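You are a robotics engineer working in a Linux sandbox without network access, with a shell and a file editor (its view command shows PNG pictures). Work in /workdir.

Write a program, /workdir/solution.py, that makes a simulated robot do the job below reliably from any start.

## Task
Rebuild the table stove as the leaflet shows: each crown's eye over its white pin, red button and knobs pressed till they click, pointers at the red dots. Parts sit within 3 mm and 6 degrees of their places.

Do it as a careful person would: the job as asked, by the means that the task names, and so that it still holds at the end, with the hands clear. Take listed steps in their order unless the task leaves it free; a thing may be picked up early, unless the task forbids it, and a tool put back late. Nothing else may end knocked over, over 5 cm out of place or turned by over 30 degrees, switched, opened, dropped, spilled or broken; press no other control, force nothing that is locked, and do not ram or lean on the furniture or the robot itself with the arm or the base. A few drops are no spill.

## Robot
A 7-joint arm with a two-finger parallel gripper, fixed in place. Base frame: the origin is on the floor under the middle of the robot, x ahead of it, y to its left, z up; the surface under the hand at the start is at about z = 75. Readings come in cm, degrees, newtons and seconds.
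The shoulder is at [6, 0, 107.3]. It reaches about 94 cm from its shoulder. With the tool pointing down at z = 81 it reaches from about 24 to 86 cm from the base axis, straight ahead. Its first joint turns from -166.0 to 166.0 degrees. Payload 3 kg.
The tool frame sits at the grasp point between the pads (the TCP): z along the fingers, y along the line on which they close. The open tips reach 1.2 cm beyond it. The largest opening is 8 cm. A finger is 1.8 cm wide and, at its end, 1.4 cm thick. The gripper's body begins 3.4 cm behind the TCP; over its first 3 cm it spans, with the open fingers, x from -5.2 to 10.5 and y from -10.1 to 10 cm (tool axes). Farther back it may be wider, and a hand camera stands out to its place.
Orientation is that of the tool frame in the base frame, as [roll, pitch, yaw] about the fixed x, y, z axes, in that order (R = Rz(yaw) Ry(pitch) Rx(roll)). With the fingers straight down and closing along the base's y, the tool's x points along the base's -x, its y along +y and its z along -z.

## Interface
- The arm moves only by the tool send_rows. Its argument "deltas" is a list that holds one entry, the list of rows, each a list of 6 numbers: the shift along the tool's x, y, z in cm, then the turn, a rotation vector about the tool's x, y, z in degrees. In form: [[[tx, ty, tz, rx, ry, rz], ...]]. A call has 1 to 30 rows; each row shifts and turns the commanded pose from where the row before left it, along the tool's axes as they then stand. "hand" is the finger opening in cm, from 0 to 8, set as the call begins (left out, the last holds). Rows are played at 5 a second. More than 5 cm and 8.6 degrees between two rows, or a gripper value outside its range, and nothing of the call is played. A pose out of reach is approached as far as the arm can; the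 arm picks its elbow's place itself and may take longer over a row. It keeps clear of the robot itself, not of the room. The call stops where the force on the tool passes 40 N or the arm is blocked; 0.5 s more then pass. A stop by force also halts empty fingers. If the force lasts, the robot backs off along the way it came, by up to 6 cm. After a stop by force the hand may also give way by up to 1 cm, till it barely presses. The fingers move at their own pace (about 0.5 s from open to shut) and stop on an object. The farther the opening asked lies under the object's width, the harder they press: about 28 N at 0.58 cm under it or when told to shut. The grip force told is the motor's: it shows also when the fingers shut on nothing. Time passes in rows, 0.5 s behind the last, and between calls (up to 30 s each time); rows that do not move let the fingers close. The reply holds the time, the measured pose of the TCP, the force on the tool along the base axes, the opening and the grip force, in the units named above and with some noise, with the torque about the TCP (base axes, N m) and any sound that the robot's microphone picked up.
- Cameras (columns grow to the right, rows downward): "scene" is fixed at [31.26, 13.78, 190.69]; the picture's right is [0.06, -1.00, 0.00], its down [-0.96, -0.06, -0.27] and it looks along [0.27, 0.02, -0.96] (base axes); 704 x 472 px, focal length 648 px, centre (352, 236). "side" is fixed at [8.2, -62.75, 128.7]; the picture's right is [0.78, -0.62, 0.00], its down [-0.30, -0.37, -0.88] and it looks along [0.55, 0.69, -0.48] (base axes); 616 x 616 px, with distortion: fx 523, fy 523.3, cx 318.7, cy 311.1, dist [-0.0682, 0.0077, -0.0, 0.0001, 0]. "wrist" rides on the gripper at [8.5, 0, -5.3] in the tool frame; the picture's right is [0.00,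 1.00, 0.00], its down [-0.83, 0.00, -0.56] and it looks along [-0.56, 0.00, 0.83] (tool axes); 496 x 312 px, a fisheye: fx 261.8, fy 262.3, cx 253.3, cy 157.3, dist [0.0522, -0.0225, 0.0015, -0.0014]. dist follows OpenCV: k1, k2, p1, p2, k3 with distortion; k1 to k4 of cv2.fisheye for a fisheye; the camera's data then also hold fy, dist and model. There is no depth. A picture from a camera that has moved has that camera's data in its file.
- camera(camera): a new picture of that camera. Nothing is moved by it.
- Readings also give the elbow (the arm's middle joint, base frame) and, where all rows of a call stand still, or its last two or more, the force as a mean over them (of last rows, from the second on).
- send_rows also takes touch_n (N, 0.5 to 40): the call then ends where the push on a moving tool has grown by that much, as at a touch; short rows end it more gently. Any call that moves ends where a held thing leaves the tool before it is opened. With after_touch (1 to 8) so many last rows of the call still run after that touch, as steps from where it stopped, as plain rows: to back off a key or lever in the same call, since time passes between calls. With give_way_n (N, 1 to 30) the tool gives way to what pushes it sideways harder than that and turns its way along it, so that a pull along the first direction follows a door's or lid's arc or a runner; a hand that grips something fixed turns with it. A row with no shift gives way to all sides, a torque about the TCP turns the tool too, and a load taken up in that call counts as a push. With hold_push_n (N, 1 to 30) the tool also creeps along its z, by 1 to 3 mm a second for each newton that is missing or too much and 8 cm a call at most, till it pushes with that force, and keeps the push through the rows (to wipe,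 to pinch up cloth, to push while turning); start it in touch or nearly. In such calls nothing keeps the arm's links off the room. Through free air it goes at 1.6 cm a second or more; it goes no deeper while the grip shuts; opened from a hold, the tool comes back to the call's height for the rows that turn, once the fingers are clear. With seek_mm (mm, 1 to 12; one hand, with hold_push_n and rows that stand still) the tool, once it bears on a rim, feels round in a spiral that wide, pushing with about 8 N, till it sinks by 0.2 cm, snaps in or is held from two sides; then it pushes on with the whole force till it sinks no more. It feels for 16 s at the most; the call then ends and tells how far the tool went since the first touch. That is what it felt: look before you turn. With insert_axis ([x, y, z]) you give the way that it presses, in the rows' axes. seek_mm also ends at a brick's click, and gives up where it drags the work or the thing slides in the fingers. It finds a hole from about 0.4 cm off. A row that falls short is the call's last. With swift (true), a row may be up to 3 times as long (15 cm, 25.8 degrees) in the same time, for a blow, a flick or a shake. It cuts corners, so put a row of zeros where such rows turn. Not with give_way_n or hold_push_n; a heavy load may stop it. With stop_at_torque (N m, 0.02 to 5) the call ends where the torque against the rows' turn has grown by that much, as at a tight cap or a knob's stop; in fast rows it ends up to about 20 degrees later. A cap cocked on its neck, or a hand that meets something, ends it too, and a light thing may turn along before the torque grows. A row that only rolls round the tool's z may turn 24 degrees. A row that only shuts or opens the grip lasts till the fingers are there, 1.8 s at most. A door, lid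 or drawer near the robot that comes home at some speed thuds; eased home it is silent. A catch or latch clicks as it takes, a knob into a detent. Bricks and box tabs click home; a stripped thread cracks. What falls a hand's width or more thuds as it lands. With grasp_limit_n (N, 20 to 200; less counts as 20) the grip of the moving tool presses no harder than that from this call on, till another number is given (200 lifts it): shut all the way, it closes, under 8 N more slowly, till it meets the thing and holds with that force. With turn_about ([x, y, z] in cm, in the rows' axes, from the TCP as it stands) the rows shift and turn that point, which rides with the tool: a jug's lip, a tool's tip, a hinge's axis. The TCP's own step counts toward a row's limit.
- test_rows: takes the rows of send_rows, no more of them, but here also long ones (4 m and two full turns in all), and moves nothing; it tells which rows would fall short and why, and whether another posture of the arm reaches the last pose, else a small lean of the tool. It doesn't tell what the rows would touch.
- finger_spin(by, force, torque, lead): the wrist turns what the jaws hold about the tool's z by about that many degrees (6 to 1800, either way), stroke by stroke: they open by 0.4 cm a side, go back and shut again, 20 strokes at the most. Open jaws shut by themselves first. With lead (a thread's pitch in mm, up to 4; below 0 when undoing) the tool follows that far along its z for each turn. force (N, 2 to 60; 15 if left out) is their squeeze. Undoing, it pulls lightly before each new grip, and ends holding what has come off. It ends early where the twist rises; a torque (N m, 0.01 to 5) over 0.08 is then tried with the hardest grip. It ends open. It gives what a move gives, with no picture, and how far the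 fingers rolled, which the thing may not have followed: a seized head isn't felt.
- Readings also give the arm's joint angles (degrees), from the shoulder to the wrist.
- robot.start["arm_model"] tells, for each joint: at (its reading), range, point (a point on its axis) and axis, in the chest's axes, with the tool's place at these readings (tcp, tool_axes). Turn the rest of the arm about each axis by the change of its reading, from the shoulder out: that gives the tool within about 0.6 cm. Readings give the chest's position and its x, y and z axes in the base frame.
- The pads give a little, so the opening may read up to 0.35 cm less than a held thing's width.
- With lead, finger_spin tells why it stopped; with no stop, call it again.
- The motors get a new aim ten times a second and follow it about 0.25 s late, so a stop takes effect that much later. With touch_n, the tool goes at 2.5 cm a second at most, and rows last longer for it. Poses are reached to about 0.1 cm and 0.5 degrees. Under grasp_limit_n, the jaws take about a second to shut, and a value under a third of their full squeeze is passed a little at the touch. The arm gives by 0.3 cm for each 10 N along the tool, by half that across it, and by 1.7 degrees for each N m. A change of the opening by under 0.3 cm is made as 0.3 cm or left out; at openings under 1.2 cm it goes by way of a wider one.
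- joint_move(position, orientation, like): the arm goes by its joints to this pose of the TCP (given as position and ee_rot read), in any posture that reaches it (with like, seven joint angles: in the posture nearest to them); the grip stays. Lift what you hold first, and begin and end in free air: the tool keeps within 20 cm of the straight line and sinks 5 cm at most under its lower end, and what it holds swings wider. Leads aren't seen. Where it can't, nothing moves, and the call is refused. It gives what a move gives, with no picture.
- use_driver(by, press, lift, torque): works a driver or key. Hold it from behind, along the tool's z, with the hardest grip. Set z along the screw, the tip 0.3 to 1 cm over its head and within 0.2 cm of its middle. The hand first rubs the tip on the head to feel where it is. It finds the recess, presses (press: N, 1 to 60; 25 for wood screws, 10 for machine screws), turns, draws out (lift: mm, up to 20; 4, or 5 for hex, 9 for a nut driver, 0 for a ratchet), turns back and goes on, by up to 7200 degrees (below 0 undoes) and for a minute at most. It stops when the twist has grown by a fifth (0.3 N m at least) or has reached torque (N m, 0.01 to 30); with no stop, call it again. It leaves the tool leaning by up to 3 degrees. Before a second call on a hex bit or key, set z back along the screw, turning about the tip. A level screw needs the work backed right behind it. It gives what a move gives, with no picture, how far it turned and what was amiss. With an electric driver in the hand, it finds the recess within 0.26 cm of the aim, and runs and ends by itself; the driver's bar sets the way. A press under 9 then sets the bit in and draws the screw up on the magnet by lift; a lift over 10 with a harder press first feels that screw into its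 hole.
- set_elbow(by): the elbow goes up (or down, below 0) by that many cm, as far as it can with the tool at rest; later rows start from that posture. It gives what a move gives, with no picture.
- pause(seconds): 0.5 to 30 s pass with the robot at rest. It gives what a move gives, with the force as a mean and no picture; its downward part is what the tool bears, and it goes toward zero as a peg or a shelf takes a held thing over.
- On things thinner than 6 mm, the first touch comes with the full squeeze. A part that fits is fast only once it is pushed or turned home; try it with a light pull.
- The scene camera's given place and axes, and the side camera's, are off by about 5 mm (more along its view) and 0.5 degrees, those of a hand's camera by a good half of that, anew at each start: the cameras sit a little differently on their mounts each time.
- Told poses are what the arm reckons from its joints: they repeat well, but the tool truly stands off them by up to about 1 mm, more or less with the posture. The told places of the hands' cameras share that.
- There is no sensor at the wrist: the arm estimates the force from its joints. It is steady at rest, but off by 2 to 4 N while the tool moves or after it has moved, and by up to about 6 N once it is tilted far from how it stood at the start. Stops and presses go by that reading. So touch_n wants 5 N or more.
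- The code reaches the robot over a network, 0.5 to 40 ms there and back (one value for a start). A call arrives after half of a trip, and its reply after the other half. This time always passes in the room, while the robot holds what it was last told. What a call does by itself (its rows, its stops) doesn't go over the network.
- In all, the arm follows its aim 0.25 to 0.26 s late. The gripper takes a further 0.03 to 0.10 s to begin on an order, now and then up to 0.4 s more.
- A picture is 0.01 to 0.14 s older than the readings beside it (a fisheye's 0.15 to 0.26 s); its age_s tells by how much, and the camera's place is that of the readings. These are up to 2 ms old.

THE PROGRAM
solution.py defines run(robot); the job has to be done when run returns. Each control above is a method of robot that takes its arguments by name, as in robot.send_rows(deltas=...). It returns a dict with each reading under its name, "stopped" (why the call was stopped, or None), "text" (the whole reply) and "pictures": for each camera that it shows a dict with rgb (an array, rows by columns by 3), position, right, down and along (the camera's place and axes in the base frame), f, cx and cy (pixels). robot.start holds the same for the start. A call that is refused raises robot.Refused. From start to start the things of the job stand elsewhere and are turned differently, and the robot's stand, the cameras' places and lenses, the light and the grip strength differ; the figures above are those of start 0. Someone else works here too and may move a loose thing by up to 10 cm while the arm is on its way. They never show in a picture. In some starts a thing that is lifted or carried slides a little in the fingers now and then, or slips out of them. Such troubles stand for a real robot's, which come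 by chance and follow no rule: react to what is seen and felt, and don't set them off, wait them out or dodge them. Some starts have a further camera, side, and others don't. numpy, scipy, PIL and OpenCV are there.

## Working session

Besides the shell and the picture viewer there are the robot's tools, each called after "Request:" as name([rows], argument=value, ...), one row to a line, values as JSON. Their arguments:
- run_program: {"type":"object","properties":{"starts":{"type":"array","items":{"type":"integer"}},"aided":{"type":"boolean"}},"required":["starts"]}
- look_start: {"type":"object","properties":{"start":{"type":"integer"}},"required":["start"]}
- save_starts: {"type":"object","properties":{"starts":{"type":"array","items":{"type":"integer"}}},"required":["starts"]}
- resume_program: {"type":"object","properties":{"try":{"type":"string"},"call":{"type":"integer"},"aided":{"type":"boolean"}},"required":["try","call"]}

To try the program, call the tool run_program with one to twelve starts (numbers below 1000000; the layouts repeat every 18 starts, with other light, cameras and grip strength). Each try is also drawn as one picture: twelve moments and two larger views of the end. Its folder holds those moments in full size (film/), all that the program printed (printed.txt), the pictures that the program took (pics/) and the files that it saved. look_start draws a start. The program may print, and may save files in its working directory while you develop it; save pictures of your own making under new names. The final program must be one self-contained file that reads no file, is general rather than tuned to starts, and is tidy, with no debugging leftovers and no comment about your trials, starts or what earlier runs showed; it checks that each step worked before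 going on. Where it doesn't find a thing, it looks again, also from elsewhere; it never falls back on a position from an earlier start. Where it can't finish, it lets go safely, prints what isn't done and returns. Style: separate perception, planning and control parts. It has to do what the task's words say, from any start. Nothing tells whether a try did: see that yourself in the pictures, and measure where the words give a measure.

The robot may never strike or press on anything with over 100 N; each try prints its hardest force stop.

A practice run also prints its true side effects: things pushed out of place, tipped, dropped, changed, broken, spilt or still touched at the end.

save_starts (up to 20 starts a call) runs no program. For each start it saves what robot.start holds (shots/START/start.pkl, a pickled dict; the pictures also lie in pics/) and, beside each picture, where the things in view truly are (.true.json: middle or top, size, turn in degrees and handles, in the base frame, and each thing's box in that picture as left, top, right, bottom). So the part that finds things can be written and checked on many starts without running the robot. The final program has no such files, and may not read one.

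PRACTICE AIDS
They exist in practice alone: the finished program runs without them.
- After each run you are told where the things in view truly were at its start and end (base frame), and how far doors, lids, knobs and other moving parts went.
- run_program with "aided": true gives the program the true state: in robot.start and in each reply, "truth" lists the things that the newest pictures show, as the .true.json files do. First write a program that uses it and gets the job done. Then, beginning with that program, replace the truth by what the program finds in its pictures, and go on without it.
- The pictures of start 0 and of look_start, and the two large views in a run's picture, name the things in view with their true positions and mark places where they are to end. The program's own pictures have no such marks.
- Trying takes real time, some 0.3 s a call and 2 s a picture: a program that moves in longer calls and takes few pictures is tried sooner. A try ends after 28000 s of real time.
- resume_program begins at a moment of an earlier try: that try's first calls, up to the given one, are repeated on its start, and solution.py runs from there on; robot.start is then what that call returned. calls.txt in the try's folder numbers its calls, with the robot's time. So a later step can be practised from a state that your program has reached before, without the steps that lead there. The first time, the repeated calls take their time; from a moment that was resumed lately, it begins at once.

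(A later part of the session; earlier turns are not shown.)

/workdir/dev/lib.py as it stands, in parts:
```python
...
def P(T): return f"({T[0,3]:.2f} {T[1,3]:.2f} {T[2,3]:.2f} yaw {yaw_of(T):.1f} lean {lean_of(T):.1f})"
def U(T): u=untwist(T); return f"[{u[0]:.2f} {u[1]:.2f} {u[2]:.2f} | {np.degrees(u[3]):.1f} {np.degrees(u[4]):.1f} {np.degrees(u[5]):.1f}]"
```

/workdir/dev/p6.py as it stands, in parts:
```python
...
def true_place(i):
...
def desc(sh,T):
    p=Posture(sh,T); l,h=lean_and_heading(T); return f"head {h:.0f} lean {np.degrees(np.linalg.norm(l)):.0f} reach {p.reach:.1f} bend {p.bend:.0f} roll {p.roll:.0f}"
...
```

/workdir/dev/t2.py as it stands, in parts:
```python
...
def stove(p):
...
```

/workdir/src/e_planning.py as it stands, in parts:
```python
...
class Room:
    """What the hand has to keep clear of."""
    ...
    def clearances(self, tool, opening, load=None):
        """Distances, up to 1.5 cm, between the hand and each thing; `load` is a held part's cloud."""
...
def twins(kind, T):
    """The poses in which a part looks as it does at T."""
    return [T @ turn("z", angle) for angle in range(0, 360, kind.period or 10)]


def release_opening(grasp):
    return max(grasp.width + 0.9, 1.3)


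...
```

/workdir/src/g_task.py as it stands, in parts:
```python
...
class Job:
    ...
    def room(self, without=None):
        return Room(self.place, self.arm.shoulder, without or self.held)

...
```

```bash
        view.place(stove @ inverse(seen.pose) @ view.frame)
        self.cameras.corrections["scene"] = inverse(view.told) @ view.frame
        self.read_furniture(view, stove)
        self.place.take_stock(view)

    def survey(self):
        """Look over the whole table again."""
        self.park()
        view = self.cameras.view("scene")
        stove = self.place.stove
        if rate(FITTINGS, fit(FITTINGS, stove, [view], leeway(0.1, 0.1, 0.1, 0.1, 0.1, 0.2)).pose,
                [view.behind(self.place.seated_bodies())]) < CREDIBLE:
            self.find_moved_stove(view)
        self.place.take_stock(view, self.held)
        return view

    def find_moved_stove(self, view):
        found = find_stove(view)
        if found.score < 0.25:
            raise Setback("the stove is not to be seen")
        self.read_furniture(view, found.pose)
        views = [v.behind(self.place.seated_bodies()) for v in self.views_of(found.pose[:3, 3], 28, (0, 0))]
        close = best_fits(FITTINGS, [found.pose], views, 2.0, leeway(1, 1, 1, 2, 2, 3), 2, reaches=COARSE, least=0.2)[0]
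        if close.score < CREDIBLE:
            raise Setback("the stove is not where it was seen")
        self.place.move_stove(close.pose)

    def track_stove(self, views, part):
        """Measure the stove anew around a part's seat; False if it isn't there."""
        views = [view.behind(self.place.part_bodies()) for view in views]
        found = fit(FITTINGS, self.place.stove, views, leeway(0.15, 0.15, 0.1, 0.15, 0.15, 0.3), part.seat, least=0.1)
        if found.score < CONVINCING:
            found = max(found, best_fits(FITTINGS, [self.place.stove], views, 2.0, leeway(1, 1, 0.4, 2, 2, 3),
                                         about=part.seat, reaches=COARSE, least=0.1)[0], key=lambda f: f.score - 0.0)
        if found.score >= CREDIBLE:
            self.place.move_stove(found.pose)
        return found.score >= CREDIBLE

    def examine(self, part, point):
        """Look closely at a point from two sides; True if the part is there."""
        kind, ground = part.kind, self.place.ground
        self.arm.grip(8.0)
        views = [view.behind(self.place.fixed_bodies(part)) for view in self.views_of(point, 17 + kind.radius, (0, 0))]
        guesses = standing_guesses(kind, point, ground) + ([] if part.pose is None else [part.pose])
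        found = identify(kind, guesses, views, 2.0)
        if found.score < CONVINCING or kind is BUTTON:
            tumbled = identify(kind, tumbled_guesses(kind, point, ground), views, 2.0, keep=8)
            found = tumbled if tumbled.score > found.score + 0.05 else found
        if found.score < CREDIBLE:
            return False
        part.pose = found.pose if kind.period else levelled(found.pose)
        return True

    def locate(self, part):
        """Find a loose part: where it was last seen, else wherever the scene camera suggests."""
        if part.pose is not None and self.examine(part, carry(part.pose, part.kind.middle)):
            return
        part.pose = None
        view = self.survey()
        for point in self.place.candidates(part, view):
            if self.examine(part, point):
                return
        part.pose, self.side = None, -self.side
        raise Setback("it is not to be seen")

    # ---- taking and holding ----------------------------------------------------

    def take(self, part, grasp):
        """Pick up a part whose pose has been chosen to suit the grasp."""
        self.travel(backed_off(part.pose @ grasp.take, 4.0))
        view = self.cameras.wrist().behind(self.place.fixed_bodies(part))
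        found = fit(part.kind.model, part.pose, [view], leeway(0.12, 0.12, 0.05, 0.4, 0.4, 0.6), grasp.take, least=0.2)
        if found.score < CREDIBLE:
            raise Setback("it is no longer where it was")
        part.pose = found.pose
        goal = part.pose @ grasp.take
        self.arm.opening = grasp.opening
        self.arm.follow(straight(self.arm.pose, backed_off(goal, 2.5)), hand=float(grasp.opening))
        self.arm.settle(backed_off(goal, 2.4))
        for _ in range(2):
            way = goal[:3, 3] - self.arm.pose[:3, 3]
            if np.linalg.norm(way) > 0.25:
                self.arm.feel(way, 0.25, TOUCH_FORCE + 1)
        if gap(self.arm.pose, goal)[0] > 0.35:
            self.shunned.append(goal)
            raise Setback("the hand met something on its way down")
        self.arm.grip(0.0)
        if abs(self.arm.width - grasp.width) > (0.8 if part.kind.radius > 5 else 0.4):
            raise Setback("the fingers did not close on it")
        self.held, self.grasp, part.seated = part, grasp, False
        lift = part.pose[:3, 2] if lean_of(part.pose) < 5 else UP
        self.arm.follow(straight(self.arm.pose, pose(lift * 4.5) @ self.arm.pose, 1.2))
        self.check_grip()
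        self.look_at_hand()

    def check_grip(self):
        if self.held and self.grasp.width > 0.3 and self.arm.width < self.grasp.width / 2:
            self.held.pose, self.held = None, None
            raise Setback("it slipped out of the fingers")

    def look_at_hand(self):
        """Measure how the part sits in the fingers; returns the picture."""
        view = self.cameras.wrist()
        self.check_grip()
        found = find_in_hand(self.held.kind, self.arm.pose, self.grasp.hold, view)
        if found.score < 0.33:
            raise Setback("it does not sit in the fingers as it should")
        self.held.pose = found.pose
        self.grasp = self.grasp._replace(hold=inverse(found.pose) @ self.arm.pose)
        return view

    def release(self):
        """Open the fingers where they are and draw them clear."""
        self.held.pose = self.arm.pose @ inverse(self.grasp.hold)
        self.arm.grip(release_opening(self.grasp))
        self.held = None
        self.arm.follow(straight(self.arm.pose, backed_off(self.arm.pose, 5.5), 1.2))

    def set_down(self, target):
        """Stand the held part on a free spot."""
        _, spot = plan_release(self.room(), self.held.kind, target, self.grasp)
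        if spot is None:
            return False
        self.travel(shift(z=2.5) @ spot @ self.grasp.hold)
        idle = self.arm.rest()
        self.arm.feel(-UP * 2.7, 0.2)
        self.arm.ease(-UP, idle)
        self.release()
        return True

    def let_go(self):
        """Get back to an empty, open hand above the work."""
        part = self.held
        try:
            if part and self.arm.width < 0.04:
                part.pose = self.held = None
            elif part:
                self.arm.play(straight(self.arm.pose, shift(z=2.5) @ self.arm.pose, 1.0))
                part.pose = self.arm.pose @ inverse(self.grasp.hold)
                any(self.set_down(spot) for spot in free_spots(self.place, self.room(), part)[:12])
        except Setback as setback:
            print(f"Setting the {part.name} down: {setback}.")
        if self.held:
            self.arm.feel(-UP * (self.arm.pose[2, 3] - TABLE_LEVEL), 0.4)
            self.held = part.pose = None
        self.arm.grip(min(8.0, max(self.arm.opening, self.arm.width + 1.0, 1.3)))
        self.arm.play(straight(self.arm.pose, backed_off(self.arm.pose, 4.0), 1.2))

    # ---- seating ---------------------------------------------------------------

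    def over_seat(self, part, height):
        """The tool's pose that holds the part at a height over its seat."""
        target = self.place.stove @ part.seat
        twin = min(twins(part.kind, target), key=lambda T: gap(T, self.goal)[1])
        if not part.kind.period:
            twin = twin @ turn("z", yaw_of(inverse(twin) @ self.goal))
        return twin @ shift(z=height) @ self.grasp.hold

    def bring_to_seat(self, part):
        """Carry the held part over its seat and make sure of the stove's place."""
        for _ in range(3):
            _, self.goal = plan_release(self.room(), part.kind, self.place.stove @ part.seat, self.grasp)
            if self.goal is None:
                raise Setback("it can't be seated as it is held")
            clear = self.room().top + TRAVEL_MARGIN - self.goal[2, 3]
            self.travel(self.over_seat(part, max(clear, 3.5)))
            if self.track_stove([self.look_at_hand()], part):
                return
            self.survey()
        raise Setback("the stove is not where it was seen")

    def line_up(self, part):
        """Hold the part just over its seat, judging both in the same picture."""
        height = ENTRY[part.kind] + 0.7
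        for _ in range(4):
            self.arm.settle(self.over_seat(part, height))
            if not self.track_stove([self.look_at_hand()], part):
                raise Setback("the stove is not where it was seen")
            distance, angle = gap(self.arm.pose, self.over_seat(part, height))
            if distance < 0.3 and angle < 2:
                return

    def insert(self, part, nudge):
        """Lower the part into its seat by touch; True if it went home."""
        self.arm.settle(shift(*nudge) @ self.over_seat(part, ENTRY[part.kind] + 0.3))
        down, home = -self.place.stove[:3, 2], self.over_seat(part, 0.0)[:3, 3]
        idle = self.arm.rest()
        for force in (TOUCH_FORCE, TOUCH_FORCE + 1):
            left = (home - self.arm.pose[:3, 3]) @ down
            if left > 0.2:
                self.arm.feel(down * (left + 0.2), 0.1, force)
        done = (home - self.arm.pose[:3, 3]) @ down < 0.4
        if done and part.kind in CLICKING:
            done = self.arm.heard("snap", "click") or self.arm.press_until_click(down, idle)
        self.arm.ease(down, idle)
        return done

    def seat(self, part):
        self.bring_to_seat(part)
        for nudge in NUDGES:
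            self.line_up(part)
            if self.insert(part, nudge):
                self.release()
                return
            self.arm.follow(straight(self.arm.pose, pose(self.place.stove[:3, 2] * 1.2) @ self.arm.pose, 0.4))
        raise Setback("it does not go into its seat")

    def sits_well(self, part, views, limits):
        """Judge from pictures whether a part is on its seat."""
        if not self.track_stove(views, part):
            return False
        views = [view.behind(self.place.fixed_bodies(part)) for view in views]
        seat = self.place.stove @ part.seat
        found = fit(part.kind.model, seat, views, leeway(0.3, 0.3, 0.15, 2, 2, 4), pose(part.kind.middle), least=0.15)
        if found.score < CREDIBLE:
            return False
        part.pose = found.pose
        return bool((misplacement(part, self.place.stove) < limits).all())

    def verify(self, part):
        """Check the seating from where the hand is and, in doubt, from two more sides."""
        self.arm.grip(8.0)
        if self.sits_well(part, [self.cameras.wrist()], (0.2, 0.22, 3.0)):
            return True
        middle = carry(self.place.stove @ part.seat, part.kind.middle)
        return self.sits_well(part, self.views_of(middle, 17 + part.kind.radius, (0, 0)), (0.25, 0.28, 4.5))

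    # ---- the leaflet's steps -----------------------------------------------------

    def restage(self, part):
        """Move a part that can't be seated from where it lies to a free spot."""
        room = self.room(part)
        for spot in free_spots(self.place, room, part)[:6]:
            plan = plan_grasp(room, part, spot, self.shunned)
            if plan:
                grasp, part.pose = plan
                self.take(part, grasp)
                if not self.set_down(spot):
                    raise Setback("it can't be set down as it is held")
                return
        self.shunned = []
        raise Setback("no grasp is in reach")

    def install(self, part):
        self.shunned = []
        for _ in range(ATTEMPTS):
            try:
                self.locate(part)
                plan = plan_grasp(self.room(part), part, self.place.stove @ part.seat, self.shunned)
                if plan is None:
                    self.restage(part)
                    continue
                grasp, part.pose = plan
                self.take(part, grasp)
                self.seat(part)
                part.seated = self.verify(part)
                if part.seated:
                    return True
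                print(f"The {part.name} does not sit right.")
            except Setback as setback:
                print(f"The {part.name}: {setback}.")
                self.let_go()
        return False

    def rebuild(self):
        if self.get_bearings():
            for part in self.place.parts:
                if not self.install(part):
                    break


def run(robot):
    job = Job(robot)
    try:
        job.rebuild()
        job.park()
    except (Setback, robot.Refused) as setback:
        print(f"Stopped: {setback}.")
        job.let_go()
    missing = [part.name for part in job.place.parts if not part.seated]
    print(f"Not done: {', '.join(missing)}." if missing else "The stove is rebuilt.")
EOF
python - <<'EOF'
s=open('/workdir/src/d_perception.py').read()
a=s.index('    def bodies(self'); b=s.index('    def spots(self')
s=s[:a]+'''    def part_bodies(self, without=None):
        """The (model, pose) of each part whose place is known."""
        return [(p.kind.model, p.pose) for p in self.parts if p is not without and p.pose is not None]

    def seated_bodies(self, without=None):
        return [(p.kind.model, p.pose) for p in self.parts if p is not without and p.seated]

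    def fixed_bodies(self, without=None):
        return [(STOVE_BODY, self.stove), (FITTINGS, self.stove), *self.seated_bodies(without)]

    def bodies(self, without=None):
        return [(STOVE_BODY, self.stove), (FITTINGS, self.stove), *self.part_bodies(without)]

'''+s[b:]
a=s.index('def find_stove')
s=s[:a].rstrip()+'''

    def taken(self, kind, T, parts):
        """Whether one of the parts already accounts for a thing seen at T."""
        middle = carry(T, kind.middle)
        return any(p.pose is not None and (p.kind is kind or not p.seated)
                   and (p.kind.radius > 5) == (kind.radius > 5)
                   and np.linalg.norm((carry(p.pose, p.kind.middle) - middle)[:2]) < min(kind.radius, 4) + 0.5
                   for p in parts)

    def take_stock(self, view, held=None):
        """Find the loose parts in a picture of the whole table."""
        view = view.behind([(STOVE_BODY, self.stove)])
        loose = [p for p in self.parts if not p.seated and p is not held]
        for part in loose:
            part.pose = None
        for kind in dict.fromkeys(p.kind for p in loose):
            parts, poses = [p for p in loose if p.kind is kind], []
            for found in sightings(kind, view, self):
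                free = [p for p in parts if p.pose is None]
                if free and found.score > FAINT and not self.taken(kind, found.pose, self.parts):
                    free[0].pose = found.pose
                    poses.append(found.pose)
            if len(poses) == 2:
                order = min((poses, poses[::-1]), key=lambda order: sum(
                    gap(T, self.stove @ p.seat)[0] ** 2 for T, p in zip(order, parts)))
                parts[0].pose, parts[1].pose = order

    def candidates(self, part, view):
        """Points worth a close look when a part is missing, the best first."""
        others = [p for p in self.parts if p is not part and p.seated]
        found = sightings(part.kind, view.behind([(STOVE_BODY, self.stove)]), self, 8)
        return [carry(f.pose, part.kind.middle) for f in found if not self.taken(part.kind, f.pose, others)][:4]


'''+s[a:]
s=s.replace('''def find_leaflet(view, board):
    behind = board @ shift(0, BOARD_HALF[1] + 2, -BOARD_HEIGHT)
    guesses = [behind @ turn("z", yaw) for yaw in range(-30, 31, 5)]''','''def leaflet_stand(board):
    """The place right behind the board."""
    return board @ shift(0, BOARD_HALF[1] + 1.5, -BOARD_HEIGHT)


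def find_leaflet(view, board):
    guesses = [leaflet_stand(board) @ turn("z", yaw) for yaw in range(-30, 31, 5)]''')
s=s.replace("CREDIBLE, CONVINCING = 0.42, 0.56","FAINT, CREDIBLE, CONVINCING = 0.25, 0.42, 0.56")
s=s.replace('''def standing_guesses''','''def levelled(T):
    """A round part's pose, turned about its own axis so that its y axis is level."""
    return T @ turn("z", math.degrees(math.atan2(T[2, 1], T[2, 0])))


def standing_guesses''')
open('/workdir/src/d_perception.py','w').write(s)
s=open('/workdir/src/0_head.py').read()
s=s.replace('import itertools','import functools\nimport itertools')
open('/workdir/src/0_head.py','w').write(s)
EOF
cat > dev/p6.py <<'EOF'
exec(open('/workdir/dev/lib.py').read())
KEY={RING:'drip ring',LARGE_CROWN:'large brass',SMALL_CROWN:'small brass',LARGE_LID:'large black',SMALL_LID:'small black',SUPPORT:'support',KNOB:'knob',BUTTON:'button'}
def true_place(i):
    tr=truth(i); w=Workplace(); v=View(st(i)['pictures']['scene'])
    t=[t for t in tr if 'table stove' in t['name']][0]; S=find_stove(v).pose
    w.stove=pose(np.array(t['centre'])+S[:3,2]*1.78-S[:3,1]*0.8,S[:3,:3] if t['tilt'] else turn('z',t['yaw'])[:3,:3])
    v.place(w.stove@inverse(fit(FITTINGS,w.stove,[v],leeway(2,2,2,.01,.01,1),start=pose(S[:3,3],w.stove[:3,:3])).pose)@v.frame)
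    w.board=find_board(v,w.stove).pose; w.leaflet=leaflet_stand(w.board)
    for k,key in KEY.items():
        ts=[t for t in tr if key in t['name']]; ps=[p for p in w.parts if p.kind is k]
        if len(ts)==2: ts=min((ts,ts[::-1]),key=lambda o:sum(np.sum((np.array(t['centre'])-(w.stove@p.seat)[:3,3])**2) for t,p in zip(o,ps)))
        for t,p in zip(ts,ps):
            T=pose(t['centre'])@turn('z',t['yaw'])
            if t['tilt']>45: T=levelled(T@turn('x',90))
            T=T@shift(0,-.55 if 'brass' in key else 0,-t['size'][2]/2)
            if 3<t['tilt']<45: T[2,3]=76.2
            p.pose=T
    return w
def desc(sh,T):
    p=Posture(sh,T); l,h=lean_and_heading(T); return f"head {h:.0f} lean {np.degrees(np.linalg.norm(l)):.0f} reach {p.reach:.1f} bend {p.bend:.0f} roll {p.roll:.0f}"
if __name__=='__main__':
  for i in map(int,sys.argv[1:]):
    w=true_place(i); sh=np.array([6,0,107.3]); s=st(i)
    T=pose(s['position'],Rotation.from_euler('xyz',s['ee_rot'],degrees=True).as_matrix())
    print('---',i,desc(sh,T),s['joint angles'])
    for p in w.parts:
        t0=time.time(); room=Room(w,sh,p); plan=plan_grasp(room,p,w.stove@p.seat)
        if plan is None: print(p.name,'NONE',round(time.time()-t0,1))
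        else:
            g,src=plan; c,goal=plan_release(room,p.kind,w.stove@p.seat,g); c0,_=easiest(room,[src],g.take,g.opening)
            cl=sorted(room.clearances(src@g.take,g.opening))[:3]; cl2=sorted(room.clearances(goal@g.hold,release_opening(g)))[:3]
            if g.cost+c+c0>2.0 or len(sys.argv)<3: print(f"{p.name:18s} cost {g.cost:.1f}+{c0:.1f}+{c:.1f} {time.time()-t0:.1f}s | {desc(sh,src@g.take)} {np.round(cl,2)} | {desc(sh,goal@g.hold)} {np.round(cl2,2)}")
        p.pose=w.stove@p.seat; p.seated=True
EOF
python dev/p6.py 2
```

```text
--- 2 head 0 lean 0 reach 33.6 bend 70 roll 21 [34.4, -42.8, -11.3, 151.8, -8.1, 70.6, 28.7]
left drip ring NONE 0.5
right drip ring NONE 0.4
large crown NONE 0.1
small crown        cost 0.0+0.2+0.1 0.1s | head -29 lean 6 reach 66.7 bend 44 roll 24 [0.57 1.4  1.42] | head 180 lean 6 reach 58.1 bend 50 roll -174 [0.7  0.85 1.1 ]
large lid          cost 0.0+2.7+0.3 1.0s | head 110 lean 6 reach 70.2 bend 61 roll -75 [0.36 0.41 0.47] | head -30 lean 6 reach 61.5 bend 53 roll 47 [0.48 1.31 1.5 ]
small lid          cost 0.0+0.3+0.3 0.8s | head 110 lean 0 reach 59.5 bend 39 roll -116 [0.47 0.81 0.87] | head 0 lean 0 reach 55.8 bend 42 roll 6 [0.48 1.25 1.5 ]
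left pan support NONE 0.4
right pan support NONE 2.1
left knob          cost 2.2+0.3+0.1 0.1s | head 120 lean 12 reach 63.7 bend 48 roll -73 [0.56 0.73 0.73] | head 90 lean 12 reach 51.5 bend 43 roll -51 [0.59 1.2  1.2 ]
right knob         cost 2.2+0.3+0.1 0.1s | head 60 lean 12 reach 50.9 bend 26 roll -91 [0.56 0.73 1.17] | head 90 lean 12 reach 44.3 bend 30 roll -104 [0.6 1.2 1.2]
red button         cost 0.0+0.4+0.7 1.5s | head 141 lean 6 reach 53.1 bend 37 roll -157 [0.42 1.46 1.5 ] | head 180 lean 6 reach 48.3 bend 39 roll -166 [0.4  0.44 1.09]
```

```bash
cd /workdir; export OMP_NUM_THREADS=1 OPENBLAS_NUM_THREADS=1
cat > dev/p7.py <<'EOF'
import sys
src=open('/workdir/dev/p6.py').read(); exec(src[:src.index("if __name__")])
w=true_place(2); sh=np.array([6,0,107.3]); print(P(w.stove),P(w.board))
np.set_printoptions(precision=2,suppress=True,linewidth=200)
for idx,gi in ((0,0),(9,16),(7,27)):
    p=w.parts[idx]; room=Room(w,sh,p); g=GRASPS[p.kind][gi]; print(p.name,P(p.pose),U(g.take),g.cost)
    for T in twins(p.kind,p.pose)[::max(1,len(twins(p.kind,p.pose))//4)]: print('  take',desc(sh,T@g.take),np.array(room.clearances(T@g.take,g.opening)))
    for T in twins(p.kind,w.stove@p.seat)[::max(1,len(twins(p.kind,p.pose))//4)]: print('  put',desc(sh,T@g.hold),np.array(room.clearances(T@g.hold,release_opening(g))))
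EOF
python dev/p7.py
```

```text
(66.91 16.00 81.78 yaw -90.0 lean 0.0) (70.72 15.98 76.18 yaw -90.0 lean 0.0)
left drip ring (61.50 51.00 76.15 yaw -90.0 lean 0.0) [0.00 -5.91 1.78 | 0.0 178.5 23.5] 0.0
  take head -90 lean 15 reach 60.1 bend 29 roll -205 [1.1  1.5  0.28 1.5  1.5  2.5  2.5  2.5  2.5  2.5 ]
  take head 0 lean 15 reach 60.8 bend 32 roll 19 [ 1.1  -0.09 -0.08  1.5   1.5   2.5   2.5   2.5   2.5   2.5  -0.39  1.07]
  take head 90 lean 15 reach 75.8 bend 84 roll -54 [ 1.1   1.5  -0.08  1.5   1.5   2.5   2.5   2.5   2.5   2.5   1.5   1.5  -0.67  1.5 ]
  take head 180 lean 15 reach 75.2 bend 83 roll -130 [1.1  1.5  0.14 1.5  1.5  2.5  2.5  2.5  2.5  2.5  1.5 ]
  put head -90 lean 29 reach 54.4 bend 13 roll -212 [ 1.5  -0.44  1.5   1.5   1.5   2.5   2.5   2.5   2.5   2.5  -0.14  0.5 ]
  put head 0 lean 29 reach 57.4 bend 43 roll -22 [ 1.5  -0.44  1.5   1.5   1.5   2.5   2.5   2.5   2.5   2.5  -0.23 -1.02]
  put head 90 lean 29 reach 76.2 bend 104 roll -73 [ 1.5  -0.44  1.5   1.5   1.5   2.5   2.5   2.5   2.5   2.5  -0.31  0.17  1.5 ]
  put head 180 lean 29 reach 67.9 bend 76 roll -138 [ 1.5  -0.44  1.5   1.5   1.5   2.5   2.5   2.5   2.5   2.5  -0.19  0.87  1.5 ]
right knob (65.50 -7.60 76.15 yaw -120.0 lean 0.0) [0.00 0.00 2.40 | 127.3 -127.3 -0.0] 0.0
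  take head -30 lean 0 reach 51.8 bend 30 roll 23 [1.5  0.17 1.17 1.5  1.5  2.5  2.5  2.5  2.5  2.5  0.17 1.28 1.5  1.5  1.26]
  put head 0 lean 0 reach 44.3 bend 29 roll 8 [1.5  1.2  1.5  1.5  1.5  2.5  2.5  2.5  2.5  2.5  1.2  0.79]
right pan support (83.80 -24.50 76.20 yaw 14.0 lean 0.0) [-1.93 -6.73 2.37 | 178.2 -25.1 0.0] 0.16000000000000003
  take head 178 lean 0 reach 75.3 bend 72 roll -200 [1.5 1.5 1.5 1.5 1.5 2.5 2.5 2.5 2.5 2.5]
  take head -92 lean 0 reach 79.9 bend 72 roll 76 [1.5 1.5 1.5 1.5 1.5 2.5 2.5 2.5 2.5 2.5 1.5]
  take head -2 lean 0 reach 71.6 bend 67 roll -11 [1.5  1.5  1.19 1.5  1.5  2.5  2.5  2.5  2.5  2.5  1.5  1.5 ]
  take head 88 lean 0 reach 66.5 bend 51 roll -107 [1.5  1.5  1.19 1.5  1.5  2.5  2.5  2.5  2.5  2.5 ]
  put head 74 lean 0 reach 49.5 bend 34 roll -65 [1.5  1.17 1.5  1.5  1.5  2.5  2.5  2.5  2.5  2.5  1.17 1.26]
  put head 164 lean 0 reach 53.5 bend 38 roll -164 [1.5  1.17 1.5  1.5  1.5  2.5  2.5  2.5  2.5  2.5  1.17 1.26]
  put head -106 lean 0 reach 62.4 bend 49 roll 110 [1.5  1.17 1.5  1.5  1.5  2.5  2.5  2.5  2.5  2.5  1.17 1.26 1.5 ]
  put head -16 lean 0 reach 58.8 bend 44 roll 28 [1.5  1.17 1.5  1.5  1.5  2.5  2.5  2.5  2.5  2.5  1.17 1.26]
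```

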